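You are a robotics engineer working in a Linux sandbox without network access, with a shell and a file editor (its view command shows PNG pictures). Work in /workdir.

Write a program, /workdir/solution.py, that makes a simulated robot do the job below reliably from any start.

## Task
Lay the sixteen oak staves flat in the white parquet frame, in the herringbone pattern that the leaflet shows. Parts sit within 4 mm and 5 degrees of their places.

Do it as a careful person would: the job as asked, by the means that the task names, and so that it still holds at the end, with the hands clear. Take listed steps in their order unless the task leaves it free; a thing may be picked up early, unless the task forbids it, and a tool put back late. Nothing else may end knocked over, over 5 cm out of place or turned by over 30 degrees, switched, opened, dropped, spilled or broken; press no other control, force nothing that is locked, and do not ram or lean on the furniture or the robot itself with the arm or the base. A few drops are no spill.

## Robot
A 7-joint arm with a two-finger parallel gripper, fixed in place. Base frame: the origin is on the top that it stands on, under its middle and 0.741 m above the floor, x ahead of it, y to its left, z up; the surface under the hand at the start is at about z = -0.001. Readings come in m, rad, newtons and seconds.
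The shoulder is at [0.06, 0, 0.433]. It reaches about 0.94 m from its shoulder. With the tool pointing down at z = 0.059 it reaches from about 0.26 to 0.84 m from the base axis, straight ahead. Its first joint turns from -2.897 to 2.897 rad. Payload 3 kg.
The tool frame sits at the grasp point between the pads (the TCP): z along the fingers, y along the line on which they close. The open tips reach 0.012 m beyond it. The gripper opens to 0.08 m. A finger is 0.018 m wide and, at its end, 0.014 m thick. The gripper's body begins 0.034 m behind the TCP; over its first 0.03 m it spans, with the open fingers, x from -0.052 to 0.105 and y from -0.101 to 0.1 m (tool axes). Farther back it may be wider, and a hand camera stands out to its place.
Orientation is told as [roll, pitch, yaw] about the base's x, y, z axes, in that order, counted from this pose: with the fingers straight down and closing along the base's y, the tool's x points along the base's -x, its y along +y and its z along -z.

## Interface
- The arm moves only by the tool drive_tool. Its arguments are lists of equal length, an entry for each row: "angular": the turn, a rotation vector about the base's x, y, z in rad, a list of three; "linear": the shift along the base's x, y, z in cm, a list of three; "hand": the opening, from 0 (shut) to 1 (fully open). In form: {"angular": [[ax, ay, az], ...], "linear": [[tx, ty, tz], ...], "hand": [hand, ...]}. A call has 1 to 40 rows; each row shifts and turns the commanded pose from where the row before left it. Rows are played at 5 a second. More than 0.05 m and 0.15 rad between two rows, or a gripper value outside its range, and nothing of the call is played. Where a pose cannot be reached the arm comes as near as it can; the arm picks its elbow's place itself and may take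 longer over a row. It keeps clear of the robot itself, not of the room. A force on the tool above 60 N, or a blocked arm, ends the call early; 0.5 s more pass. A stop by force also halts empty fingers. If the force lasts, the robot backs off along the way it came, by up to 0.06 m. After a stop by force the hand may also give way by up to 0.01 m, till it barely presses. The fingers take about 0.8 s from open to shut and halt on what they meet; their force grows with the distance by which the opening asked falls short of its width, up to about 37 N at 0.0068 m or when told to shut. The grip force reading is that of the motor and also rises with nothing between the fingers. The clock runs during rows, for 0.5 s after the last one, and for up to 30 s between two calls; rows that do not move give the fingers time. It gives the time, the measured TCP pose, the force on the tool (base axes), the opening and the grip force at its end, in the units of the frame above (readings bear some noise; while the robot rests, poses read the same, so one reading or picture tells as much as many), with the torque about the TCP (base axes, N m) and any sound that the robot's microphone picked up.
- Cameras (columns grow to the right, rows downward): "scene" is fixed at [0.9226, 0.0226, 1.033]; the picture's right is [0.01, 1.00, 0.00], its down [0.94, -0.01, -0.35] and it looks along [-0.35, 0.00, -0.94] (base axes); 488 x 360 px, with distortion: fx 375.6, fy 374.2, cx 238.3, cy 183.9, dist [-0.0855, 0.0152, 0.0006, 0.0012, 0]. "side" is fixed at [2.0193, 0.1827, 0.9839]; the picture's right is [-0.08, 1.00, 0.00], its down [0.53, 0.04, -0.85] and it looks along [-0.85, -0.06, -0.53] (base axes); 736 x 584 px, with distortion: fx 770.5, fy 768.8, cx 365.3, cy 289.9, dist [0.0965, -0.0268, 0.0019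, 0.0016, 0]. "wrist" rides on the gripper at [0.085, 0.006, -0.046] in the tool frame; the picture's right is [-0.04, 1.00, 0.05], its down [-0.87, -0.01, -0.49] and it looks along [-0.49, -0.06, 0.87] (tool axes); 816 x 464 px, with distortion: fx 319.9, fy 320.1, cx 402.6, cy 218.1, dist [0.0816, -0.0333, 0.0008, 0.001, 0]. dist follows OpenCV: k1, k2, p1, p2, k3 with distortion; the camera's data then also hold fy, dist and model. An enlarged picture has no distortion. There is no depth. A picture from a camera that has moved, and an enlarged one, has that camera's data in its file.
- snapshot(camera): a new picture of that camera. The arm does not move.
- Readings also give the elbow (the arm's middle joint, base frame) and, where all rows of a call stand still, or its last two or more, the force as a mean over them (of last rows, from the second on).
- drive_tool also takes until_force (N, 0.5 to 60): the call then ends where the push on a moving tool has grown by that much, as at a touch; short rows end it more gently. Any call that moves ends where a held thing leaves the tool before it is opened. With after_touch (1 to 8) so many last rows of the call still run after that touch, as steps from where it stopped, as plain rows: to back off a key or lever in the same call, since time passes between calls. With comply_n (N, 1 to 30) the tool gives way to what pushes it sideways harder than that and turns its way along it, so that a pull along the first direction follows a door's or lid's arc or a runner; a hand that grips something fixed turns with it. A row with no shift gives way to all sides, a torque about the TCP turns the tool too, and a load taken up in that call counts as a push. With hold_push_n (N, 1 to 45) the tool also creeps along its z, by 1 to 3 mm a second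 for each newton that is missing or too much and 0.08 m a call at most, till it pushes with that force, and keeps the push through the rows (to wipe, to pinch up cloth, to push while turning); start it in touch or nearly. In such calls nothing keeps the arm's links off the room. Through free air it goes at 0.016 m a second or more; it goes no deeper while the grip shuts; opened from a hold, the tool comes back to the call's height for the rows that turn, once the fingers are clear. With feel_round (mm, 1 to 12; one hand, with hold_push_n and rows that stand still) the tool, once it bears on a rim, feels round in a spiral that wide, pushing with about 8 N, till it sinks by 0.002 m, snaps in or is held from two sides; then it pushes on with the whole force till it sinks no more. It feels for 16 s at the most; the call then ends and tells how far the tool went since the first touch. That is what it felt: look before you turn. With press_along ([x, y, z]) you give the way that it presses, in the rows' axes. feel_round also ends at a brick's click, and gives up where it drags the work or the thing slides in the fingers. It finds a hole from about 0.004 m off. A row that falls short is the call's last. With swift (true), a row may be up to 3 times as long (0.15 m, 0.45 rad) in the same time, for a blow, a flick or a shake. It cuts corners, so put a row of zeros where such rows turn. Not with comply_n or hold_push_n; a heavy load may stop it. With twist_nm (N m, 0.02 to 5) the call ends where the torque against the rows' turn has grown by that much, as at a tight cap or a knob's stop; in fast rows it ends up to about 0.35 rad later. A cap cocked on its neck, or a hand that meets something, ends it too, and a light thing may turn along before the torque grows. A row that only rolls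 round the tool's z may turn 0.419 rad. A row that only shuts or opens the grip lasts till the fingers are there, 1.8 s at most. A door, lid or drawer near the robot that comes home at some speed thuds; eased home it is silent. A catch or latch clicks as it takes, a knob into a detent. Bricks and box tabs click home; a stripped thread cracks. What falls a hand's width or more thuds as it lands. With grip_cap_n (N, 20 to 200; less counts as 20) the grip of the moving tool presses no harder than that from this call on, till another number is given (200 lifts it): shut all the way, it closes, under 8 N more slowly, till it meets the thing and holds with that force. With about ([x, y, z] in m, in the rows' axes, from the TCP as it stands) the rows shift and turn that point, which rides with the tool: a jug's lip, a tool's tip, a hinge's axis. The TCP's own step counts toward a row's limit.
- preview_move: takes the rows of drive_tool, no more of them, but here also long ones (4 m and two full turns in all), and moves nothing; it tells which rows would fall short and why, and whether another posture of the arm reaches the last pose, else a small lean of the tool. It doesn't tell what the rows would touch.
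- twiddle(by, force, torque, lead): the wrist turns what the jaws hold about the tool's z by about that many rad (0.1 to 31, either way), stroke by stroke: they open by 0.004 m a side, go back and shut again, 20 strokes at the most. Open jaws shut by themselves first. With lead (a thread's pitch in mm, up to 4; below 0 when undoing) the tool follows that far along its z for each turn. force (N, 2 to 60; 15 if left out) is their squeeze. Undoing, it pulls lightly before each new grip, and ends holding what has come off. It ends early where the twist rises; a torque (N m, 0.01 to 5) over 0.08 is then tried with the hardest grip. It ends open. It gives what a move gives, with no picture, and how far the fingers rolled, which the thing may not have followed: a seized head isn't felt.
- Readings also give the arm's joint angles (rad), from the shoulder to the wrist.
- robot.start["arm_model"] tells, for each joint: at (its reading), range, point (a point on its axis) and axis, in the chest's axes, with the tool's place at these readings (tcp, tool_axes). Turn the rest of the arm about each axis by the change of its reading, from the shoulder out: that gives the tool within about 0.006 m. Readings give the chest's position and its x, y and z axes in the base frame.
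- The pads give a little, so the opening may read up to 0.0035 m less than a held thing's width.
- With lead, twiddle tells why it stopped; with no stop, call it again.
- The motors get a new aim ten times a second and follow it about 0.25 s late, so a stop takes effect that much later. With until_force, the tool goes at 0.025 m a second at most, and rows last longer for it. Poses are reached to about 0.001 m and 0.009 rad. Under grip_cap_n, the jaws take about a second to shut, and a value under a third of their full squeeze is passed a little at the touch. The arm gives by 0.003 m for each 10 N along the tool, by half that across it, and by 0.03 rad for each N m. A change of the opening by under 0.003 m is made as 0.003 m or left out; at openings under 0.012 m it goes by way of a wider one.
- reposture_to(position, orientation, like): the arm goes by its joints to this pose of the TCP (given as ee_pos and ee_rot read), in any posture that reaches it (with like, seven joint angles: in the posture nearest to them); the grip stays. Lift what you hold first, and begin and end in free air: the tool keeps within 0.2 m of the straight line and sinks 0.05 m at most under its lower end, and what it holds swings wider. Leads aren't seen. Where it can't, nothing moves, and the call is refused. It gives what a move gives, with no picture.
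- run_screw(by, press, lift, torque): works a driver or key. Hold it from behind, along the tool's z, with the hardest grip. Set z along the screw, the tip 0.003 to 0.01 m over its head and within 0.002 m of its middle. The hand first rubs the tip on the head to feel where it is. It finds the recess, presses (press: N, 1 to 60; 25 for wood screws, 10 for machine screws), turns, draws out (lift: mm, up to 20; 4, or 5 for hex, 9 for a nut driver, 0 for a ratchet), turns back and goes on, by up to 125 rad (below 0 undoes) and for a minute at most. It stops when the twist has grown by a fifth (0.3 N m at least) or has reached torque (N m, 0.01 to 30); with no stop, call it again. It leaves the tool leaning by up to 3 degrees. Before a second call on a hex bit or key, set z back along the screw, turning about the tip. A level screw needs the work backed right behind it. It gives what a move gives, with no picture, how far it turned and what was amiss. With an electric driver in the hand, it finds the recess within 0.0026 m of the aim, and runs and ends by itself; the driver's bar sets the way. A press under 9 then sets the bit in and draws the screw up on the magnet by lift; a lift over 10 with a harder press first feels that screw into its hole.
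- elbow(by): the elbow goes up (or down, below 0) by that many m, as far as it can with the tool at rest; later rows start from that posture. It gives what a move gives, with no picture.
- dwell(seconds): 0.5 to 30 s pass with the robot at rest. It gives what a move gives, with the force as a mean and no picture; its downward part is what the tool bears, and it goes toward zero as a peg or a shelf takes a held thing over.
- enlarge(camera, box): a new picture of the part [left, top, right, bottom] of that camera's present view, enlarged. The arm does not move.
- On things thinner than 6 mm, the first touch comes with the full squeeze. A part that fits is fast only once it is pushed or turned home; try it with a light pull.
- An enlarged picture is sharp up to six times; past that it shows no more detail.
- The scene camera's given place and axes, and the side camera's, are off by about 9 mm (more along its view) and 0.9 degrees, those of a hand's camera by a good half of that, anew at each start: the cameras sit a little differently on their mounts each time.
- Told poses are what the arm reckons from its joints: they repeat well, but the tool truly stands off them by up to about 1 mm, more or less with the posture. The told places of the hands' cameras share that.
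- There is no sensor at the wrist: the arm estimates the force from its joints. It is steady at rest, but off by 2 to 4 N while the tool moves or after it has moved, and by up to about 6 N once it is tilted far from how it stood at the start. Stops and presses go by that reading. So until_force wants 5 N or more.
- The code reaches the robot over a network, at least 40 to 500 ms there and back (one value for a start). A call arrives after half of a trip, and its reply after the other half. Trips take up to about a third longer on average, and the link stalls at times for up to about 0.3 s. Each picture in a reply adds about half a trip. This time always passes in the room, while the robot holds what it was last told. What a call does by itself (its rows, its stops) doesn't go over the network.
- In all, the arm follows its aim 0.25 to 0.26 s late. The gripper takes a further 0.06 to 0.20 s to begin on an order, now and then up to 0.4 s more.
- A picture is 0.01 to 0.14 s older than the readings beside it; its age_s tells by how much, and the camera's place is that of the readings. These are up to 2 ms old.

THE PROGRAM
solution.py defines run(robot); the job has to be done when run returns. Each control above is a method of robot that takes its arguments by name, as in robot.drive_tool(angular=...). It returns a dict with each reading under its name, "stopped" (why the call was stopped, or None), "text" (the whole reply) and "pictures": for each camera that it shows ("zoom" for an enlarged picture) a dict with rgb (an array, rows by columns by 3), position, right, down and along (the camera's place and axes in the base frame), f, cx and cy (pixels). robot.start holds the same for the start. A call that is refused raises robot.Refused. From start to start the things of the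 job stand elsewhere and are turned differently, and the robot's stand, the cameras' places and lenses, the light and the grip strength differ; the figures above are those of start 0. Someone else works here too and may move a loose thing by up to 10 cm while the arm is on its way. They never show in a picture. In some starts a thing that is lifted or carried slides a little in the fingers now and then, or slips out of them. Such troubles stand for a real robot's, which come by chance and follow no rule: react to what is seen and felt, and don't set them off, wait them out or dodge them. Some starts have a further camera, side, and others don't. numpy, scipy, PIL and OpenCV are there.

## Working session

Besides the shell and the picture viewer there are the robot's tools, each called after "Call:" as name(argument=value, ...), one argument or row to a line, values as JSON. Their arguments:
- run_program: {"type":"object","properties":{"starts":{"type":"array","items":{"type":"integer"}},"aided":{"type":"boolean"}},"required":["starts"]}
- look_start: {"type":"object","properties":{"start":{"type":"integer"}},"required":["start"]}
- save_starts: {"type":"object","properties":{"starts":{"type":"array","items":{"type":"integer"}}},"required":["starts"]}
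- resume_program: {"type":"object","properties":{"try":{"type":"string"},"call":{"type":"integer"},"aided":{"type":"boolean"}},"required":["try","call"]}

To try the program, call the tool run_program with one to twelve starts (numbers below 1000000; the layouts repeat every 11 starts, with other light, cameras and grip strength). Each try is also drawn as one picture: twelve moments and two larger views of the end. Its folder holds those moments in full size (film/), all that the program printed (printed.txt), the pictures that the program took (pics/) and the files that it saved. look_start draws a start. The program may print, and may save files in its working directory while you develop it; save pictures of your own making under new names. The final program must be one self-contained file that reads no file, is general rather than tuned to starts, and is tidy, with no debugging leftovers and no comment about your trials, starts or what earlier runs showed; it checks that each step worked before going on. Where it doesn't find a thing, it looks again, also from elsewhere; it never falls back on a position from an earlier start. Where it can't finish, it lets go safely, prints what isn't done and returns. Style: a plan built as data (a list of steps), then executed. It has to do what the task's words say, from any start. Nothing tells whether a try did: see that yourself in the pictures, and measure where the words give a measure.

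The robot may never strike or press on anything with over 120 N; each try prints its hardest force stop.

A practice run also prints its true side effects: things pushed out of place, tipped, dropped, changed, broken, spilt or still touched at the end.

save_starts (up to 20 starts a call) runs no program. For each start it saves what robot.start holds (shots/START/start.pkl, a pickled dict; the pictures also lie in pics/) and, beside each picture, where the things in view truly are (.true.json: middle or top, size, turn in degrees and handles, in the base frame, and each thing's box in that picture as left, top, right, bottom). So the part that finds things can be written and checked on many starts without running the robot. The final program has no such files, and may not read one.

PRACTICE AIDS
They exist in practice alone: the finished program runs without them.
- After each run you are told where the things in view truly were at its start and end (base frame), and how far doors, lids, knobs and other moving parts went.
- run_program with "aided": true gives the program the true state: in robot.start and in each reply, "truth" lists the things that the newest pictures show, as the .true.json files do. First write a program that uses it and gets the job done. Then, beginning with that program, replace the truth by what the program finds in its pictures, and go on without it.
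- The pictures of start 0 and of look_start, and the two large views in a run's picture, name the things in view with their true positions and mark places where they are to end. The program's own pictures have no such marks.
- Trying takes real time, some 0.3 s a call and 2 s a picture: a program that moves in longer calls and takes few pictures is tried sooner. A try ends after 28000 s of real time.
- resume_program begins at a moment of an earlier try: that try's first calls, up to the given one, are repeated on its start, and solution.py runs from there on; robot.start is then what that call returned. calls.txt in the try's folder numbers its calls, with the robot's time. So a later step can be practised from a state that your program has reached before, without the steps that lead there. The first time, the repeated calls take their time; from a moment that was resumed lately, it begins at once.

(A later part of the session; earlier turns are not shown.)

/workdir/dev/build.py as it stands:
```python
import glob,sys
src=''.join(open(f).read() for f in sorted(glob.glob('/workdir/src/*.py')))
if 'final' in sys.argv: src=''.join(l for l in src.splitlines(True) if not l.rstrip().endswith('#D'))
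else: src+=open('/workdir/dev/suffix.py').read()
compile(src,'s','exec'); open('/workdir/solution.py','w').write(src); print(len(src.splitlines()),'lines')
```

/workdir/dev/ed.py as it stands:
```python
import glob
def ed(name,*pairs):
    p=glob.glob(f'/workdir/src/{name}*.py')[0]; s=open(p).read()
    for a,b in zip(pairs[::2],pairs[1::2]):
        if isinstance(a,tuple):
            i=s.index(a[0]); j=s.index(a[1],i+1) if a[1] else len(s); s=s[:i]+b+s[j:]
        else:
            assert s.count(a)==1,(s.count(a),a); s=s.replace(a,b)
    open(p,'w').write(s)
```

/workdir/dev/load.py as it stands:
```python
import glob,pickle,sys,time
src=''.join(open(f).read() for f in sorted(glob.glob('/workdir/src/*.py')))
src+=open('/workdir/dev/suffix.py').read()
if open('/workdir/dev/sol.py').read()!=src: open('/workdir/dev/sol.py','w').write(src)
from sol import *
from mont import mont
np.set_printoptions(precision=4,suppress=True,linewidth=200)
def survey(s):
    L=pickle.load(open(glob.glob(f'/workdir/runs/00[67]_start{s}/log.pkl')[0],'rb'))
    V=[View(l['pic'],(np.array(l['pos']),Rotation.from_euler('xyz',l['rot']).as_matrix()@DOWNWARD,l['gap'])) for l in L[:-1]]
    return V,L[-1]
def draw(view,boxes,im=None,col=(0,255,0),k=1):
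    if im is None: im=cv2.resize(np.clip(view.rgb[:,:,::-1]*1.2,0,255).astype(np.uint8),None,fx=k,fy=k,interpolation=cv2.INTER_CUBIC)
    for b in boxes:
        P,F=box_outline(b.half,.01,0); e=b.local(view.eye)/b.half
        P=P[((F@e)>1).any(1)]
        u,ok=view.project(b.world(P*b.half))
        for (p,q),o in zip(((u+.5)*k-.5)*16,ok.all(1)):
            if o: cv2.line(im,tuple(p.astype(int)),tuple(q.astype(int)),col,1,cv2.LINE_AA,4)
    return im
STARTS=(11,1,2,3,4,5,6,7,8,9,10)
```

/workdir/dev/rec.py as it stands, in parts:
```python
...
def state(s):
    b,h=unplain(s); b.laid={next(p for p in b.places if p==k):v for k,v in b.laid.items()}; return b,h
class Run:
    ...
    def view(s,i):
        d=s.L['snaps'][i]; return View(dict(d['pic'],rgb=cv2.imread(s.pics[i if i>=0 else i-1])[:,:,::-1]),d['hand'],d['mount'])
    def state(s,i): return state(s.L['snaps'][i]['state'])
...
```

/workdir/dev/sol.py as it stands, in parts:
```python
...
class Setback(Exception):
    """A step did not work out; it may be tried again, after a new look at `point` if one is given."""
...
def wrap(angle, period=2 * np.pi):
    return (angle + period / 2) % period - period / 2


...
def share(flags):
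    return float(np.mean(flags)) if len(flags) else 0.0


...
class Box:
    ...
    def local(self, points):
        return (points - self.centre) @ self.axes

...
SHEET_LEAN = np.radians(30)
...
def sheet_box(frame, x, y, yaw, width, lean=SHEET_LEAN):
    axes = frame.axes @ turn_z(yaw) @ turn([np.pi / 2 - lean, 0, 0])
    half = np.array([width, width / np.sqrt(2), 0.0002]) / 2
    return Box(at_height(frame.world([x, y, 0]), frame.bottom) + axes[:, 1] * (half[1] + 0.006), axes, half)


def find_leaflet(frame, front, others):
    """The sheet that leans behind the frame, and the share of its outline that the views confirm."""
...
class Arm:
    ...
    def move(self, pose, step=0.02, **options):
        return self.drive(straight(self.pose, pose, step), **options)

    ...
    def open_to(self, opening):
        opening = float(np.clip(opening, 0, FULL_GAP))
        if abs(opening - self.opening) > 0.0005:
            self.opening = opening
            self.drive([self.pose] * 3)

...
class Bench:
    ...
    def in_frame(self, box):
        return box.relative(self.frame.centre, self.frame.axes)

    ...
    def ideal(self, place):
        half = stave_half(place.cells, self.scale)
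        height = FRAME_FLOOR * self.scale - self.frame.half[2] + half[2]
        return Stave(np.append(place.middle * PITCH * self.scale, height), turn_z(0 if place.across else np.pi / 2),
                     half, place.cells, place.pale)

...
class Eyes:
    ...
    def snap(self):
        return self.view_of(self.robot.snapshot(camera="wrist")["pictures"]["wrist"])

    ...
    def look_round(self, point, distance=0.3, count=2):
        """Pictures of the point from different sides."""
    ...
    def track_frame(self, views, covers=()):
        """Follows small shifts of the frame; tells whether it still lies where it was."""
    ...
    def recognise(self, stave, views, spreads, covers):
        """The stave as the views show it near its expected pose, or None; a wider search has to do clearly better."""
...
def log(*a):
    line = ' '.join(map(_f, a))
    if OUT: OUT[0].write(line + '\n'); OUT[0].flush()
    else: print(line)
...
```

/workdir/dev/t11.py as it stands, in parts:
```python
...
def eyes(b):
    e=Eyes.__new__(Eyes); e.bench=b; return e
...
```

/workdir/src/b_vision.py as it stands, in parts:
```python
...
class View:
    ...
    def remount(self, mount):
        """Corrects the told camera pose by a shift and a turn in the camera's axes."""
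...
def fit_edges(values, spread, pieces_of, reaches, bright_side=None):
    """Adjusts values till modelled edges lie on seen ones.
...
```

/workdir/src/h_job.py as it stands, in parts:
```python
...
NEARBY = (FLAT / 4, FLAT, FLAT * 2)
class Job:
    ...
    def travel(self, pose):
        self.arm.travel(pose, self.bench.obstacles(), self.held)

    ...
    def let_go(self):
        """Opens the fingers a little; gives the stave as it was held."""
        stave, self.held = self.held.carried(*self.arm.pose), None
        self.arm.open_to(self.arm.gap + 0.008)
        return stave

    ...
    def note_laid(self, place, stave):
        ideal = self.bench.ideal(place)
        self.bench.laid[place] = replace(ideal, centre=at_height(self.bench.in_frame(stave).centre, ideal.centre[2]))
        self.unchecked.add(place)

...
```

```bash
cd /workdir/dev && cat > e1.py <<'E'
from ed import ed
ed('e_','stopped = self.move(pose, 0.003, until_force=force)','stopped = self.move(pose, step, until_force=force)')
ed('c_',('    values, agree = fit_edges([x, y, yaw, width','def drawing_box'),'''    fits = [fit_edges([x, y + farther, yaw + turned, width, SHEET_LEAN], [0.012, 0.012, 0.05, 0.015, 0.005], pieces_of,
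                      (0.02, 0.012, 0.006, 0.003, 0.002), sheet_box(frame, x, y, yaw, width).centre)
            for farther, turned in itertools.product((0, -0.012, 0.012), (0, -0.06, 0.06))]
    values, agree = max(fits, key=lambda fit: share(fit[1]))
    return sheet_box(frame, *values), share(agree)


''')
E
python3 e1.py; cat > t16.py <<'E'
from rec import *
for d in sorted(glob.glob('/workdir/runs/01[14]_start*')):
    r=Run(d.split('/')[-1]); L=open(d+'/out.txt').read().split('\n'); c=[l for l in L if l.startswith('calibrate')][1]; n=int(c.split()[1]); old=[l for l in L if l.startswith('leaflet')]
    V=[r.view(i) for i in range(n)]; b,_=r.state(n); m=r.L['snaps'][n]['mount']
    if b.frame is None: b,_=r.state(30)
    for v in V: v.remount(m)
    t=time.time(); s,a=find_leaflet(b.frame,V[n-3],V[:n-3]); print(d[-11:],b.frame.local(s.centre),round(a,2),round(time.time()-t,1),old)
E
python3 t16.py
```

```text
/011_start0 [0.0028 0.2492 0.1299] 0.98 2.0 ['leaflet [0.009 0.251 0.133] 0.948']
/011_start1 [0.0719 0.2539 0.1193] 0.87 1.9 ['leaflet [0.072 0.254 0.119] 0.868']
/011_start2 [0.0714 0.317  0.1178] 0.93 1.9 ['leaflet [0.071 0.317 0.118] 0.934']
/011_start3 [0.0404 0.3087 0.1136] 0.9 1.9 ['leaflet [0.040 0.309 0.114] 0.895']
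/011_start4 [0.0056 0.2638 0.1291] 0.96 1.8 ['leaflet [0.006 0.264 0.129] 0.96']
/011_start5 [0.0263 0.2432 0.1121] 0.86 1.9 ['leaflet [0.026 0.243 0.112] 0.856']
/014_start0 [0.0027 0.2492 0.1298] 0.98 2.0 ['leaflet [0.009 0.250 0.133] 0.948']
/014_start2 [0.0713 0.3165 0.118 ] 0.93 2.0 ['leaflet [0.071 0.316 0.118] 0.934']
/014_start5 [0.0262 0.2436 0.1123] 0.85 1.9 ['leaflet [0.026 0.244 0.112] 0.851']
/014_start6 [0.0357 0.2367 0.1181] 0.85 1.8 ['leaflet [0.035 0.234 0.119] 0.896']
/014_start7 [0.0782 0.2557 0.114 ] 0.92 1.9 ['leaflet [0.089 0.247 0.122] 0.164', 'leaflet [0.074 0.258 0.117] 0.884']
/014_start9 [0.094  0.2468 0.1198] 0.92 1.9 ['leaflet [0.094 0.247 0.120] 0.924']
```

```bash
cd /workdir && grep -n 'def retreat\|def follow_route\|step=0.0015\|fits = \|in_place' src/*.py | cut -c1-120; python3 - <<'E'
import glob,re
n=0;fail=0;second=0
for f in sorted(glob.glob('/workdir/runs/01[014]_start*/out.txt')):
    L=[l for l in open(f)]
    for i,l in enumerate(L):
        if l.startswith(' laid'):
            n+=1; j=i-1; S=[]
            while not L[j].startswith(' frame'):
                if L[j].startswith(' see'): S.append(float(L[j].split()[-2]))
                j-=1
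            if max(S)<=.6: fail+=1; print(f,i,S)
            elif len(S)>3: second+=1
print(n,second,fail)
E
```

```text
src/c_leaflet.py:76:    fits = [fit_edges([x, y + farther, yaw + turned, width, SHEET_LEAN], [0.012, 0.012, 0.05, 0.015,
src/e_arm.py:189:    def touch(self, pose, force=TOUCH_FORCE, step=0.0015):
src/e_arm.py:252:    def follow_route(self, goal, obstacles, held):
src/e_arm.py:271:    def retreat(self, obstacles, held, height):
src/g_eyes.py:102:        in_place = all(len(agree) < 3 or share(agree) > 0.5 for agree in ways)
src/g_eyes.py:103:        if in_place and sum(map(sum, ways)) >= 4:
src/g_eyes.py:105:        return in_place
/workdir/runs/010_start8/out.txt 32 [0.223]
/workdir/runs/010_start8/out.txt 37 [0.239]
/workdir/runs/010_start8/out.txt 51 [0.198]
/workdir/runs/010_start8/out.txt 64 [-0.164]
/workdir/runs/010_start8/out.txt 77 [-0.135]
/workdir/runs/010_start8/out.txt 94 [-0.249]
/workdir/runs/010_start8/out.txt 107 [-0.245]
/workdir/runs/010_start8/out.txt 121 [-0.274]
/workdir/runs/010_start8/out.txt 126 [-0.213]
/workdir/runs/010_start8/out.txt 258 [0.223]
/workdir/runs/010_start8/out.txt 271 [0.224]
/workdir/runs/010_start8/out.txt 284 [0.276]
/workdir/runs/010_start8/out.txt 297 [0.21]
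/workdir/runs/010_start8/out.txt 317 [0.245]
/workdir/runs/010_start8/out.txt 335 [0.251]
/workdir/runs/010_start8/out.txt 365 [-0.17]
/workdir/runs/010_start8/out.txt 378 [-0.236]
/workdir/runs/010_start8/out.txt 404 [-0.193]
/workdir/runs/011_start0/out.txt 33 [0.212]
/workdir/runs/011_start1/out.txt 33 [0.0475]
/workdir/runs/011_start1/out.txt 48 [0.014]
/workdir/runs/011_start1/out.txt 62 [-0.377]
/workdir/runs/011_start1/out.txt 76 [-0.373]
/workdir/runs/011_start1/out.txt 90 [-0.359]
/workdir/runs/011_start1/out.txt 104 [-0.399]
/workdir/runs/011_start1/out.txt 132 [-0.576]
/workdir/runs/011_start1/out.txt 147 [0.0179]
/workdir/runs/011_start1/out.txt 174 [0.0938]
/workdir/runs/011_start1/out.txt 188 [0.102]
/workdir/runs/011_start1/out.txt 227 [0.0428]
/workdir/runs/011_start1/out.txt 241 [0.0941]
/workdir/runs/011_start1/out.txt 255 [0.112]
/workdir/runs/011_start1/out.txt 274 [-0.411]
/workdir/runs/011_start1/out.txt 288 [-0.37]
/workdir/runs/011_start1/out.txt 306 [-0.38]
/workdir/runs/011_start2/out.txt 33 [0.0782]
/workdir/runs/011_start2/out.txt 52 [-0.017]
/workdir/runs/011_start2/out.txt 66 [-0.41]
/workdir/runs/011_start2/out.txt 80 [-0.421]
/workdir/runs/011_start2/out.txt 94 [-0.404]
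/workdir/runs/011_start2/out.txt 120 [-0.447]
/workdir/runs/011_start2/out.txt 135 [-0.447]
/workdir/runs/011_start3/out.txt 33 [0.103]
/workdir/runs/011_start3/out.txt 50 [0.168]
/workdir/runs/011_start3/out.txt 64 [-0.299]
/workdir/runs/011_start3/out.txt 129 [-0.331]
/workdir/runs/011_start3/out.txt 143 [-0.339]
/workdir/runs/011_start3/out.txt 157 [-0.39]
/workdir/runs/011_start3/out.txt 185 [-0.248]
/workdir/runs/011_start3/out.txt 204 [0.125]
/workdir/runs/011_start3/out.txt 219 [0.133]
/workdir/runs/011_start3/out.txt 233 [0.1]
/workdir/runs/011_start3/out.txt 247 [0.171]
/workdir/runs/011_start3/out.txt 261 [0.147]
/workdir/runs/011_start3/out.txt 275 [0.113]
/workdir/runs/011_start3/out.txt 306 [-0.335]
/workdir/runs/011_start3/out.txt 324 [-0.325]
/workdir/runs/011_start3/out.txt 342 [-0.31]
/workdir/runs/011_start4/out.txt 33 [0.273]
/workdir/runs/011_start4/out.txt 48 [0.371]
/workdir/runs/011_start4/out.txt 62 [-0.0678]
/workdir/runs/011_start4/out.txt 76 [-0.12]
/workdir/runs/011_start4/out.txt 94 [-0.16]
/workdir/runs/011_start4/out.txt 108 [-0.195]
/workdir/runs/011_start4/out.txt 123 [-0.237]
/workdir/runs/011_start4/out.txt 143 [0.379]
/workdir/runs/011_start4/out.txt 161 [0.343]
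/workdir/runs/011_start4/out.txt 175 [0.339]
/workdir/runs/011_start4/out.txt 189 [0.304]
/workdir/runs/011_start4/out.txt 203 [0.342]
/workdir/runs/011_start4/out.txt 217 [0.372]
/workdir/runs/011_start4/out.txt 237 [-0.148]
/workdir/runs/011_start4/out.txt 251 [-0.0826]
/workdir/runs/011_start4/out.txt 269 [-0.089]
/workdir/runs/011_start5/out.txt 33 [0.209]
/workdir/runs/011_start5/out.txt 38 [0.269]
/workdir/runs/011_start5/out.txt 53 [0.216]
/workdir/runs/011_start5/out.txt 67 [-0.204]
/workdir/runs/011_start5/out.txt 81 [-0.163]
/workdir/runs/011_start5/out.txt 95 [-0.167]
/workdir/runs/011_start5/out.txt 108 [-0.305]
/workdir/runs/011_start5/out.txt 123 [-0.35]
163 0 82
```

```bash
cd /workdir && python3 - <<'E'
import glob
n=fail=0; B=[]
for f in sorted(glob.glob('/workdir/runs/01[014]_start*/out.txt')):
    L=list(open(f))
    for i,l in enumerate(L):
        if l.startswith(' laid'):
            n+=1; j=i-1; S=[]
            while not L[j].startswith(' frame'):
                if L[j].startswith(' see'): S.append(float(L[j].split(']')[-1].split()[0]))
                j-=1
            B.append(max(S)); fail+=max(S)<=.6
print(n,fail,sorted(B)[:8])
E
```

```text
163 1 [0.556, 0.615, 0.667, 0.667, 0.679, 0.722, 0.75, 0.75]
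```

```bash
cd /workdir/dev && cat > e1.py <<'E'
from ed import ed
ed('h_','''        self.unchecked = set()
''','''        self.unchecked = set()
        self.frame_doubted = False
''',
'''        if not self.eyes.track_frame([view], [seen]):
            raise''','''        if not self.eyes.track_frame([view], [seen]) and not self.frame_doubted:
            self.frame_doubted = True
            raise''',
'''        self.note_laid(place, self.let_go())
''','''        self.note_laid(place, self.let_go())
        self.frame_doubted = False
''',
'overlap_ = self','lapped = self',"height * 1000, overlap_ * 1000","height * 1000, lapped * 1000",'height < overlap_ +','height < lapped +',
('        stave = (eyes.recognise(stave, views, NEARBY, covers)','        arm.open_to(0)\n        self.travel(self.over'),
'''        seen = (eyes.recognise(stave, views, NEARBY, covers)
                or eyes.recognise(stave, eyes.look_round(stave.centre, 0.2), NEARBY, covers))
        if seen is None or abs(self.feel_top(seen)) > 0.002:
            del bench.laid[place]
            self.unchecked.discard(place)
            raise Setback(f"the {place.kind} does not lie flat in its place", stave.centre)
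        bench.laid[place] = bench.in_frame(seen)
        log(' laid', (bench.laid[place].centre - bench.ideal(place).centre)[:2] * 1000, np.degrees(wrap(bench.laid[place].yaw, np.pi / 2))) #D

    def feel_top(self, stave):
        """How much higher than expected the stave's top is, after a firmer press where it stands proud."""
        arm = self.arm
''',
("        log(' laid', (bench.laid[place].centre - bench.ideal(place).centre)[:2] * 1000, np.degrees(wrap(bench.laid[place].yaw, np.pi / 2)), 'proud'",'    def over'),
'''        log(' proud', proud * 1000) #D
        return proud

''')
ed('f_','np.arange(0, 0.036, 0.006), (backwards','np.arange(0, 0.05, 0.006), (backwards')
E
python3 e1.py && cd .. && sed -n '/def inspect/,/def over/p' src/h_job.py && python3 dev/build.py
```

```text
    def inspect(self, place):
        """Looks at the laid stave from just above and feels whether it lies on the frame's floor."""
        arm, bench, eyes = self.arm, self.bench, self.eyes
        stave = bench.on_frame(bench.laid[place])
        arm.open_to(max(arm.opening, PITCH))
        if stave.grown([0, 0, 0.06]).distance(arm.pose.position) > 0:
            self.travel(self.over(stave))
        views = [eyes.snap()]
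        eyes.track_frame(views)
        stave, covers = bench.on_frame(bench.laid[place]), bench.covers(but=place)
        seen = (eyes.recognise(stave, views, NEARBY, covers)
                or eyes.recognise(stave, eyes.look_round(stave.centre, 0.2), NEARBY, covers))
        if seen is None or abs(self.feel_top(seen)) > 0.002:
            del bench.laid[place]
            self.unchecked.discard(place)
            raise Setback(f"the {place.kind} does not lie flat in its place", stave.centre)
        bench.laid[place] = bench.in_frame(seen)
        log(' laid', (bench.laid[place].centre - bench.ideal(place).centre)[:2] * 1000, np.degrees(wrap(bench.laid[place].yaw, np.pi / 2))) #D

    def feel_top(self, stave):
        """How much higher than expected the stave's top is, after a firmer press where it stands proud."""
        arm = self.arm
        arm.open_to(0)
        self.travel(self.over(stave))
        top = Pose(at_height(arm.pose.position, stave.top + TIP), arm.pose.axes)
        for force in (TOUCH_FORCE, 15):
            arm.touch(top.shifted(-0.004 * UP), force)
            proud = arm.pose.position[2] - top.position[2]
            if proud < 0.002:
                break
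        arm.rise(0.03)
        log(' proud', proud * 1000) #D
        return proud

    def over(self, stave):
2181 lines
```

```bash
cd /workdir/dev && cat > e1.py <<'E'
from ed import ed
ed('h_',("        if not self.eyes.track_frame([view], [seen]) and not","    def insert"),'''        self.check_frame(view, [seen])

    def check_frame(self, view, covers=()):
        """A close view shows little of the frame: its doubt calls for a wider look, once for each stave."""
        if not self.eyes.track_frame([view], covers) and not self.frame_doubted:
            self.frame_doubted = True
            raise Setback("the frame does not seem to be where it was", self.bench.frame.centre)

''',
'''        views = [eyes.snap()]
        eyes.track_frame(views)
''','''        view = eyes.snap()
        self.check_frame(view)
''','seen = (eyes.recognise(stave, views, NEARBY, covers)','seen = (eyes.recognise(stave, [view], NEARBY, covers)')
E
python3 e1.py && cd .. && python3 dev/build.py && ls runs/014_start2 | head -20
```

```text
2185 lines
calls.txt
film
film.png
log.pkl
out.txt
pics
printed.txt
solution.py
```

Call:
run_program(
  starts=[0,5,12,14,15,19,21],
  aided=true,
)

```text
start 0: the program ran to its end; ended at 1190 s after 493 calls; force stops 0; side effects: none; picture: runs/015_start0/film.png
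truly, at the start (base frame, m): parquet frame middle [0.51, 0.067, 0.01], turned 50.0 degrees; short pale stave middle [0.293, -0.107, 0.01], turned 131.0 degrees; square pale stave middle [0.223, -0.038, 0.01], turned 132.0 degrees; long dark stave middle [0.57, 0.234, 0.01], turned 142.0 degrees; long dark stave middle [0.802, 0.146, 0.01], turned 136.0 degrees; long dark stave middle [0.844, 0.215, 0.01], turned 155.0 degrees; short dark stave middle [0.39, -0.211, 0.01], turned -55.0 degrees; square dark stave middle [0.582, 0.4, 0.01], turned 144.0 degrees; square pale stave middle [0.171, -0.076, 0.01], turned 137.0 degrees; short pale stave middle [0.232, -0.161, 0.01], turned 99.0 degrees; long pale stave middle [0.448, -0.182, 0.01], turned 110.0 degrees; long pale stave middle [0.696, 0.253, 0.01], turned -30.0 degrees; long pale stave middle [0.724, 0.122, 0.01], turned -68.0 degrees; long pale stave middle [0.334, -0.013, 0.01], turned 127.0 degrees; square dark stave middle [0.657, 0.457, 0.01], turned 154.0 degrees; short dark stave middle [0.701, 0.338, 0.01], turned 148.0 degrees
truly, at the end (base frame, m): parquet frame middle [0.509, 0.066, 0.01], turned 50.0 degrees; short pale stave middle [0.389, 0.069, 0.021], turned 50.0 degrees; square pale stave middle [0.405, 0.031, 0.021], turned -130.0 degrees; long dark stave middle [0.453, 0.087, 0.021], turned 140.0 degrees; long dark stave middle [0.462, -0.016, 0.021], turned 140.0 degrees; long dark stave middle [0.61, 0.101, 0.021], turned 140.0 degrees; short dark stave middle [0.6, 0.06, 0.021], turned -40.0 degrees; square dark stave middle [0.59, 0.02, 0.021], turned 140.0 degrees; square pale stave middle [0.497, 0.196, 0.021], turned -130.0 degrees; short pale stave middle [0.513, 0.159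, 0.021], turned 50.0 degrees; long pale stave middle [0.538, 0.016, 0.021], turned 50.0 degrees; long pale stave middle [0.533, 0.068, 0.021], turned 50.0 degrees; long pale stave middle [0.529, 0.121, 0.021], turned -130.0 degrees; long pale stave middle [0.544, -0.037, 0.021], turned 50.0 degrees; square dark stave middle [0.472, 0.167, 0.021], turned 140.0 degrees; short dark stave middle [0.463, 0.127, 0.021], turned 140.0 degrees
16 of 16 staves are laid and checked.

start 5: the program ran to its end; ended at 1144 s after 546 calls; force stops 0; side effects: none; picture: runs/015_start5/film.png
truly, at the start (base frame, m): parquet frame middle [0.414, -0.203, 0.004], turned 2.0 degrees; short pale stave middle [0.148, -0.239, 0.003], turned 97.0 degrees; square pale stave middle [0.184, -0.004, 0.003], turned 120.0 degrees; long dark stave middle [0.771, -0.353, 0.003], turned -91.0 degrees; long dark stave middle [0.693, -0.243, 0.003], turned 92.0 degrees; long dark stave middle [0.036, -0.389, 0.003], turned 80.0 degrees; short dark stave middle [0.045, -0.268, 0.003], turned 83.0 degrees; square dark stave middle [0.056, -0.144, 0.003], turned 80.0 degrees; square pale stave middle [0.695, -0.115, 0.003], turned 77.0 degrees; short pale stave middle [0.681, -0.37, 0.003], turned 104.0 degrees; long pale stave middle [0.228, -0.386, 0.003], turned 89.0 degrees; long pale stave middle [0.14, -0.385, 0.003], turned 76.0 degrees; long pale stave middle [0.605, -0.38, 0.003], turned -84.0 degrees; long pale stave middle [0.206, -0.205, 0.003], turned 99.0 degrees; square dark stave middle [0.776, -0.069, 0.003], turned 83.0 degrees; short dark stave middle [0.764, -0.2, 0.003], turned 81.0 degrees
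truly, at the end (base frame, m): parquet frame middle [0.414, -0.203, 0.004], turned 2.0 degrees; short pale stave middle [0.494, -0.137, 0.016], turned 2.0 degrees; square pale stave middle [0.514, -0.096, 0.016], turned 2.0 degrees; long dark stave middle [0.519, -0.26, 0.016], turned -88.0 degrees; long dark stave middle [0.31, -0.227, 0.016], turned 92.0 degrees; long dark stave middle [0.39, -0.141, 0.016], turned 92.0 degrees; short dark stave middle [0.429, -0.119, 0.016], turned 92.0 degrees; square dark stave middle [0.437, -0.303, 0.016], turned 92.0 degrees; square pale stave middle [0.308, -0.146, 0.016], turned -178.0 degrees; short pale stave middle [0.327, -0.103, 0.016], turned -178.0 degrees; long pale stave middle [0.394, -0.264, 0.016], turned 3.0 degrees; long pale stave middle [0.434, -0.221, 0.016], turned 3.0 degrees; long pale stave middle [0.475, -0.179, 0.016], turned 2.0 degrees; long pale stave middle [0.355, -0.309, 0.016], turned 2.0 degrees; square dark stave middle [0.469, -0.097, 0.016], turned 92.0 degrees; short dark stave middle [0.477, -0.284, 0.016], turned 92.0 degrees
While trying to lay the square dark stave at column 5, row 6: the square dark stave slipped out of the fingers.
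While trying to lay the square dark stave at column 4, row 1: the square dark stave does not lie flat in its place.
16 of 16 staves are laid and checked.

start 12: the program ran to its end; ended at 1172 s after 520 calls; force stops 0; side effects: none; picture: runs/015_start12/film.png
truly, at the start (base frame, m): parquet frame middle [0.475, 0.141, 0.01], turned 51.0 degrees; short pale stave middle [0.3, -0.068, 0.009], turned 160.0 degrees; square pale stave middle [0.532, 0.417, 0.009], turned 144.0 degrees; long dark stave middle [0.69, 0.211, 0.009], turned 147.0 degrees; long dark stave middle [0.763, 0.266, 0.009], turned 126.0 degrees; long dark stave middle [0.82, 0.335, 0.009], turned 133.0 degrees; short dark stave middle [0.658, 0.349, 0.009], turned 140.0 degrees; square dark stave middle [0.171, 0.139, 0.009], turned 106.0 degrees; square pale stave middle [0.592, 0.49, 0.009], turned 147.0 degrees; short pale stave middle [0.223, -0.139, 0.009], turned 139.0 degrees; long pale stave middle [0.461, -0.082, 0.009], turned 147.0 degrees; long pale stave middle [0.408, -0.122, 0.009], turned 141.0 degrees; long pale stave middle [0.357, -0.177, 0.009], turned 122.0 degrees; long pale stave middle [0.346, -0.005, 0.009], turned 150.0 degrees; square dark stave middle [0.17, -0.05, 0.009], turned 144.0 degrees; short dark stave middle [0.707, 0.406, 0.009], turned 126.0 degrees
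truly, at the end (base frame, m): parquet frame middle [0.475, 0.14, 0.01], turned 51.0 degrees; short pale stave middle [0.345, 0.14, 0.021], turned -129.0 degrees; square pale stave middle [0.459, 0.282, 0.021], turned 51.0 degrees; long dark stave middle [0.42, 0.105, 0.021], turned 141.0 degrees; long dark stave middle [0.426, 0.049, 0.021], turned 141.0 degrees; long dark stave middle [0.585, 0.18, 0.021], turned 141.0 degrees; short dark stave middle [0.575, 0.136, 0.021], turned 142.0 degrees; square dark stave middle [0.564, 0.093, 0.021], turned -39.0 degrees; square pale stave middle [0.363, 0.099, 0.021], turned 51.0 degrees; short pale stave middle [0.477, 0.241, 0.021], turned 51.0 degrees; long pale stave middle [0.507, 0.087, 0.021], turned -129.0 degrees; long pale stave middle [0.501, 0.143, 0.021], turned -128.0 degrees; long pale stave middle [0.515, 0.029, 0.021], turned 51.0 degrees; long pale stave middle [0.496, 0.2, 0.021], turned -129.0 degrees; square dark stave middle [0.433, 0.248, 0.021], turned 141.0 degrees; short dark stave middle [0.423, 0.205, 0.021], turned 141.0 degrees
While trying to lay the square pale stave at column 1, row 5: the square pale stave slipped out of the fingers.
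While trying to lay the square pale stave at column 1, row 5: the square pale stave is not where it was.
While trying to lay the square dark stave at column 5, row 6: no square dark stave came free.
16 of 16 staves are laid and checked.

start 14: the program ran to its end; ended at 1093 s after 533 calls; force stops 0; side effects: none; picture: runs/015_start14/film.png
truly, at the start (base frame, m): parquet frame middle [0.525, 0.119, 0.003], turned 47.0 degrees; short pale stave middle [0.299, -0.06, 0.002], turned 134.0 degrees; square pale stave middle [0.554, 0.544, 0.002], turned 154.0 degrees; long dark stave middle [0.714, 0.196, 0.002], turned 133.0 degrees; long dark stave middle [0.458, -0.1, 0.002], turned -40.0 degrees; long dark stave middle [0.814, 0.318, 0.002], turned 106.0 degrees; short dark stave middle [0.664, 0.347, 0.002], turned 117.0 degrees; square dark stave middle [0.17, -0.054, 0.002], turned 153.0 degrees; square pale stave middle [0.624, 0.276, 0.002], turned 115.0 degrees; short pale stave middle [0.242, -0.144, 0.002], turned 151.0 degrees; long pale stave middle [0.284, 0.089, 0.002], turned -62.0 degrees; long pale stave middle [0.56, 0.356, 0.002], turned 134.0 degrees; long pale stave middle [0.345, -0.227, 0.002], turned 156.0 degrees; long pale stave middle [0.767, 0.231, 0.002], turned 140.0 degrees; square dark stave middle [0.222, 0.032, 0.002], turned 89.0 degrees; short dark stave middle [0.712, 0.422, 0.002], turned 125.0 degrees
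truly, at the end (base frame, m): parquet frame middle [0.525, 0.119, 0.003], turned 47.0 degrees; short pale stave middle [0.396, 0.129, 0.014], turned 47.0 degrees; square pale stave middle [0.518, 0.261, 0.014], turned -133.0 degrees; long dark stave middle [0.466, 0.145, 0.014], turned 137.0 degrees; long dark stave middle [0.468, 0.089, 0.014], turned -43.0 degrees; long dark stave middle [0.637, 0.152, 0.014], turned 137.0 degrees; short dark stave middle [0.479, 0.187, 0.014], turned 137.0 degrees; square dark stave middle [0.611, 0.064, 0.014], turned 137.0 degrees; square pale stave middle [0.411, 0.087, 0.014], turned -133.0 degrees; short pale stave middle [0.535, 0.219, 0.014], turned 47.0 degrees; long pale stave middle [0.553, 0.063, 0.014], turned -133.0 degrees; long pale stave middle [0.551, 0.177, 0.014], turned 47.0 degrees; long pale stave middle [0.552, 0.12, 0.014], turned -133.0 degrees; long pale stave middle [0.557, 0.006, 0.014], turned -133.0 degrees; square dark stave middle [0.491, 0.23, 0.014], turned -43.0 degrees; short dark stave middle [0.624, 0.107, 0.014], turned 137.0 degrees
While trying to lay the square pale stave at column 1, row 5: the arm was stopped on its way.
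While trying to lay the long pale stave at column 1, row 1: the long pale stave is not where it was.
While trying to lay the long pale stave at column 3, row 3: the long pale stave slipped out of the fingers.
16 of 16 staves are laid and checked.

start 15: the program ran to its end; ended at 260 s after 326 calls; force stops 0; side effects: none; picture: runs/015_start15/film.png
truly, at the start (base frame, m): parquet frame middle [0.522, 0.12, 0.007], turned 44.0 degrees; short pale stave middle [0.761, 0.368, 0.006], turned 127.0 degrees; square pale stave middle [0.628, 0.429, 0.006], turned 111.0 degrees; long dark stave middle [0.305, -0.253, 0.006], turned 118.0 degrees; long dark stave middle [0.825, 0.203, 0.006], turned 134.0 degrees; long dark stave middle [0.85, 0.262, 0.006], turned 136.0 degrees; short dark stave middle [0.712, 0.3, 0.006], turned 102.0 degrees; square dark stave middle [0.271, 0.076, 0.006], turned 162.0 degrees; square pale stave middle [0.183, 0.0, 0.006], turned 110.0 degrees; short pale stave middle [0.268, -0.121, 0.006], turned 132.0 degrees; long pale stave middle [0.442, -0.117, 0.006], turned 121.0 degrees; long pale stave middle [0.399, -0.16, 0.006], turned 127.0 degrees; long pale stave middle [0.74, 0.158, 0.006], turned 119.0 degrees; long pale stave middle [0.607, 0.321, 0.006], turned -28.0 degrees; square dark stave middle [0.664, 0.364, 0.006], turned 122.0 degrees; short dark stave middle [0.319, -0.076, 0.006], turned 122.0 degrees
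truly, at the end (base frame, m): parquet frame middle [0.523, 0.12, 0.007], turned 44.0 degrees; short pale stave middle [0.761, 0.368, 0.006], turned 127.0 degrees; square pale stave middle [0.628, 0.429, 0.006], turned 111.0 degrees; long dark stave middle [0.305, -0.253, 0.006], turned 118.0 degrees; long dark stave middle [0.825, 0.203, 0.006], turned 134.0 degrees; long dark stave middle [0.85, 0.262, 0.006], turned 136.0 degrees; short dark stave middle [0.712, 0.3, 0.006], turned 102.0 degrees; square dark stave middle [0.271, 0.076, 0.006], turned 162.0 degrees; square pale stave middle [0.183, 0.0, 0.006], turned 110.0 degrees; short pale stave middle [0.268, -0.121, 0.006], turned 132.0 degrees; long pale stave middle [0.442, -0.117, 0.006], turned 121.0 degrees; long pale stave middle [0.399, -0.16, 0.006], turned 127.0 degrees; long pale stave middle [0.74, 0.158, 0.006], turned 119.0 degrees; long pale stave middle [0.607, 0.321, 0.006], turned -28.0 degrees; square dark stave middle [0.664, 0.364, 0.006], turned 122.0 degrees; short dark stave middle [0.319, -0.076, 0.006], turned 122.0 degrees
While trying to read the leaflet: the leaflet's drawing cannot be read.
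While trying to read the leaflet: the leaflet's drawing cannot be read.
While trying to read the leaflet: the leaflet's drawing cannot be read.
While trying to read the leaflet: the leaflet's drawing cannot be read.
While trying to read the leaflet: the leaflet's drawing cannot be read.
While trying to read the leaflet: the leaflet's drawing cannot be read.
While trying to read the leaflet: the leaflet's drawing cannot be read.
While trying to read the leaflet: the leaflet's drawing cannot be read.
Not done: read the leaflet; find the staves.
0 of 16 staves are laid and checked.

start 19: the program ran to its end; ended at 922 s after 476 calls; force stops 0; side effects: none; picture: runs/015_start19/film.png
truly, at the start (base frame, m): parquet frame middle [0.417, -0.249, 0.006], turned -2.0 degrees; short pale stave middle [0.157, -0.253, 0.005], turned 87.0 degrees; square pale stave middle [0.627, -0.134, 0.005], turned 96.0 degrees; long dark stave middle [0.233, -0.177, 0.005], turned 83.0 degrees; long dark stave middle [0.648, -0.426, 0.005], turned 85.0 degrees; long dark stave middle [0.025, -0.369, 0.005], turned -97.0 degrees; short dark stave middle [0.128, -0.359, 0.005], turned -101.0 degrees; square dark stave middle [0.227, -0.286, 0.005], turned 68.0 degrees; square pale stave middle [0.115, -0.155, 0.005], turned 96.0 degrees; short pale stave middle [0.04, -0.25, 0.005], turned 90.0 degrees; long pale stave middle [0.21, -0.389, 0.005], turned 79.0 degrees; long pale stave middle [0.679, -0.281, 0.005], turned -113.0 degrees; long pale stave middle [0.737, -0.417, 0.005], turned -63.0 degrees; long pale stave middle [0.591, -0.435, 0.005], turned 86.0 degrees; square dark stave middle [0.712, -0.158, 0.005], turned 63.0 degrees; short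 dark stave middle [0.766, -0.293, 0.005], turned 73.0 degrees
truly, at the end (base frame, m): parquet frame middle [0.416, -0.247, 0.006], turned -3.0 degrees; short pale stave middle [0.338, -0.139, 0.017], turned -3.0 degrees; square pale stave middle [0.315, -0.179, 0.017], turned -3.0 degrees; long dark stave middle [0.311, -0.261, 0.017], turned 87.0 degrees; long dark stave middle [0.518, -0.313, 0.017], turned 87.0 degrees; long dark stave middle [0.397, -0.183, 0.017], turned -93.0 degrees; short dark stave middle [0.474, -0.333, 0.017], turned -93.0 degrees; square dark stave middle [0.431, -0.352, 0.017], turned 87.0 degrees; square pale stave middle [0.524, -0.148, 0.017], turned 177.0 degrees; short pale stave middle [0.503, -0.188, 0.017], turned 177.0 degrees; long pale stave middle [0.48, -0.228, 0.017], turned -3.0 degrees; long pale stave middle [0.349, -0.348, 0.017], turned 177.0 degrees; long pale stave middle [0.393, -0.308, 0.017], turned -3.0 degrees; long pale stave middle [0.435, -0.268, 0.017], turned -3.0 degrees; square dark stave middle [0.481, -0.146, 0.017], turned 87.0 degrees; short dark stave middle [0.439, -0.164, 0.017], turned 87.0 degrees
While trying to lay the long pale stave at column 3, row 3: a finger met something beside the stave.
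16 of 16 staves are laid and checked.

start 21: the program ran to its end; ended at 1993 s after 856 calls; force stops 5, the hardest at 85 N; side effects: none; picture: runs/015_start21/film.png
truly, at the start (base frame, m): parquet frame middle [0.494, 0.127, 0.009], turned 45.0 degrees; short pale stave middle [0.256, -0.115, 0.008], turned 115.0 degrees; square pale stave middle [0.615, 0.44, 0.008], turned 141.0 degrees; long dark stave middle [0.723, 0.158, 0.008], turned 148.0 degrees; long dark stave middle [0.765, 0.22, 0.008], turned 131.0 degrees; long dark stave middle [0.817, 0.291, 0.008], turned 138.0 degrees; short dark stave middle [0.666, 0.327, 0.008], turned 139.0 degrees; square dark stave middle [0.552, 0.412, 0.008], turned 159.0 degrees; square pale stave middle [0.21, -0.033, 0.008], turned 120.0 degrees; short pale stave middle [0.729, 0.391, 0.008], turned 144.0 degrees; long pale stave middle [0.427, -0.089, 0.008], turned 132.0 degrees; long pale stave middle [0.359, -0.158, 0.008], turned 140.0 degrees; long pale stave middle [0.309, -0.254, 0.008], turned 134.0 degrees; long pale stave middle [0.342, 0.009, 0.008], turned 135.0 degrees; square dark stave middle [0.192, 0.028, 0.008], turned 111.0 degrees; short dark stave middle [0.301, -0.054, 0.008], turned 145.0 degrees
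truly, at the end (base frame, m): parquet frame middle [0.487, 0.123, 0.009], turned 46.0 degrees; short pale stave middle [0.498, 0.218, 0.02], turned 46.0 degrees; square pale stave middle [0.379, 0.093, 0.02], turned -134.0 degrees; long dark stave middle [0.431, 0.148, 0.02], turned 136.0 degrees; long dark stave middle [0.434, 0.04, 0.02], turned 136.0 degrees; long dark stave middle [0.594, 0.152, 0.02], turned 136.0 degrees; short dark stave middle [0.58, 0.111, 0.02], turned 136.0 degrees; square dark stave middle [0.457, 0.229, 0.02], turned 136.0 degrees; square pale stave middle [0.484, 0.258, 0.02], turned -134.0 degrees; short pale stave middle [0.364, 0.134, 0.02], turned 46.0 degrees; long pale stave middle [0.512, 0.123, 0.02], turned 46.0 degrees; long pale stave middle [0.514, 0.069, 0.02], turned -134.0 degrees; long pale stave middle [0.512, 0.178, 0.02], turned 46.0 degrees; long pale stave middle [0.516, 0.014, 0.02], turned -134.0 degrees; square dark stave middle [0.568, 0.069, 0.02], turned -44.0 degrees; short dark stave middle [0.444, 0.189, 0.02], turned 136.0 degrees
While trying to lay the short pale stave at column 1, row 6: there is no room to grip the short pale stave.
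While trying to lay the short pale stave at column 1, row 6: the arm was stopped on its way.
While trying to lay the short pale stave at column 1, row 6: the short pale stave slipped out of the fingers.
While trying to lay the long dark stave at column 2, row 3: the arm was stopped on its way.
While trying to lay the long pale stave at column 1, row 1: the arm was stopped on its way.
While trying to lay the square dark stave at column 4, row 1: no square dark stave came free.
While trying to lay the square dark stave at column 4, row 1: no square dark stave came free.
While trying to lay the square dark stave at column 4, row 1: no square dark stave came free.
16 of 16 staves are laid and checked.
```

```bash
cd /workdir/dev && python3 rep.py 015 'SETB|STOP|Error|File|noway|FELL|END|failed|stray|SLIPPED|DOUBT|park|leaflet'
```

```text
== 015_start0 laid 16 ok 15/15 worst 2.4 frame moved 1
    leaflet [0.003 0.249 0.130] 0.983
    END 1.19e+03 139
== 015_start5 laid 16 ok 15/15 worst 3.6 frame moved 0
    leaflet [0.027 0.243 0.112] 0.837
   56 STOP stopped in row 4: the held thing left the tool [0.777 -0.068 0.066] [-0.0 1.1 -0.1 1.3 0.1 0.7 -1.6] [-0.100 0.100 0.000]
   56 SETBACK the square dark stave slipped out of the fingers 330 32 stopped in row 4: the held thing left the tool
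   56  stray square dark stave [0.783 -0.074 0.003] -0.165 0.00722 False 0.952
   66  park [0.071 -0.260 0.004] False
   66 noway [0.202 -0.197 0.157] [-0.9 -0.5 0.0] [0.8 1.3 -1.3 2.7 1.3 1.6 -0.9] [0.221 -0.200 0.035] [-1.6 -0.0 -0.0] 0 [0.027 0.008]
   66 noway [0.202 -0.197 0.157] [-0.9 -0.5 0.0] [0.8 1.3 -1.3 2.7 1.3 1.6 -0.9] [0.221 -0.200 0.035] [-1.6 -0.0 -0.0] 0 [0.027 0.008]
   41 SETBACK the square dark stave does not lie flat in its place 908 70 None
   41  stray square dark stave [0.438 -0.305 0.022] 1.59 0.15 False 0.861
   41  stray square dark stave [0.439 -0.303 0.015] 0.0702 0.119 False 0.856
    END 1.14e+03 175
== 015_start12 laid 16 ok 15/15 worst 2.4 frame moved 1
    leaflet [0.071 0.250 0.120] 0.914
   15 STOP stopped in row 4: the held thing left the tool [0.592 0.487 0.069] [0.9 1.1 -0.2 1.3 0.3 0.7 -0.4] [0.400 -0.300 -0.700]
   15 SETBACK the square pale stave slipped out of the fingers 134 15 stopped in row 4: the held thing left the tool
   15  stray square pale stave [0.585 0.483 0.009] 0.688 0.013 False 0.988
   15 SETBACK the square pale stave is not where it was 166 19 None
   15  stray square pale stave [0.600 0.397 0.010] 0.726 0.027 False 0.987
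   56 SETBACK no square dark stave came free 637 48 None
    END 1.17e+03 233
== 015_start14 laid 16 ok 15/15 worst 2.4 frame moved 0
    leaflet [0.040 0.309 0.114] 0.876
   15 STOP stopped in row 8: the held thing left the tool [0.532 0.195 0.063] [0.6 0.7 -0.1 2.2 0.4 0.2 0.4] [0.300 -0.500 0.700]
   15 SETBACK the arm was stopped on its way 138 17 stopped in row 8: the held thing left the tool
   15  stray square pale stave [0.551 0.202 0.013] 0.667 0.0381 False 0.919
   15  park [0.413 0.285 0.002] False
   11 SETBACK the long pale stave is not where it was 643 52 None
   11  stray long pale stave [0.712 0.270 0.002] 2.44 0.0461 False 0.872
   33 STOP stopped in row 4: the held thing left the tool [0.345 -0.226 0.062] [-0.6 0.6 0.0 2.7 0.1 -0.1 -0.4] [-1.6 -0.3 -0.8]
   33 SETBACK the long pale stave slipped out of the fingers 746 62 stopped in row 4: the held thing left the tool
   33  stray long pale stave [0.347 -0.226 0.001] 2.69 0.00984 False 0.993
    END 1.09e+03 162
== 015_start15 laid 0 
    leaflet [-0.011 0.257 0.119] 0.845
    SETBACK the leaflet's drawing cannot be read 83.7 35 None
    SETBACK the leaflet's drawing cannot be read 108 59 None
    END 260 37
== 015_start19 laid 16 ok 15/15 worst 2.0 frame moved 2
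    leaflet [-0.047 0.238 0.117] 0.813
   16 noway [0.337 -0.152 0.071] [-0.037 0.002 0.002] [-0.8 0.6 0.5 2.7 1.3 -0.3 -1.6] [0.338 -0.141 0.049] [-0.508 -0.000 0.000] 0 [0.024 0.004]
   16 noway [0.337 -0.152 0.071] [-0.037 0.002 0.002] [-0.8 0.6 0.5 2.7 1.3 -0.3 -1.6] [0.338 -0.141 0.049] [-0.508 -0.000 0.000] 0 [0.024 0.004]
   33 SETBACK a finger met something beside the stave 734 59 None
    END 922 147
== 015_start21 laid 16 ok 15/15 worst 2.3 frame moved 8
    leaflet [-0.037 0.224 0.117] 0.864
   16 SETBACK there is no room to grip the short pale stave 84.1 13 None
   16 STOP stopped in row 3: the held thing left the tool [0.651 0.349 0.068] [0.6 1.0 -0.1 1.5 0.1 0.6 0.8] [1.5 0.3 3.2]
   16 SETBACK the arm was stopped on its way 139 16 stopped in row 3: the held thing left the tool
   16  stray short pale stave [0.695 0.381 0.008] 2.59 0.0433 False 0.946
   16 STOP stopped in row 4: the held thing left the tool [0.699 0.378 0.066] [0.6 1.2 -0.0 1.2 0.1 0.8 1.1] [0.3 0.4 1.7]
   16 SETBACK the short pale stave slipped out of the fingers 177 20 stopped in row 4: the held thing left the tool
   16  stray short pale stave [0.699 0.380 0.008] 2.58 0.0352 False 0.911
   23 STOP stopped in row 9: the held thing left the tool [0.441 0.098 0.067] [-0.0 0.6 0.1 2.5 -1.0 0.0 -1.3] [2.6 0.2 1.6]
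   23 SETBACK the arm was stopped on its way 390 35 stopped in row 9: the held thing left the tool
   23  stray long dark stave [0.445 0.101 0.020] 2.35 0.0444 False 0.831
   66  stray long pale stave [0.336 -0.006 0.035] 2.35 0.125 False 0.607
   66  stray long pale stave [0.431 -0.166 0.007] 2.46 0.0194 False 0.975
   11 STOP stopped in row 10: the held thing left the tool [0.469 0.014 0.066] [-0.1 0.6 0.0 2.6 -0.4 0.0 -0.9] [-1.1 -0.9 1.1]
   11  stray long pale stave [0.432 0.010 0.039] 1.41 0.232 False 0.839
   11  park [0.330 0.024 0.008] False
   41  SLIPPED [0.559 0.027]
   41 STOP stopped in row 6: the force on the tool passed its limit at 60 N (the readings are from after the stop) [0.206 0.042 0.036] [-0.1 0.7 0.0 2.6 0.4 0.8 -0.3] [0.600 0.300 -0.300]
   41  SLIPPED [1.0 0.3]
   41 STOP stopped in row 9: the force on the tool passed its limit at 85 N (the readings are from after the stop) [0.223 0.036 0.039] [0.0 0.6 0.0 2.8 1.4 0.5 1.1] [0.5 1.1 1.9]
```

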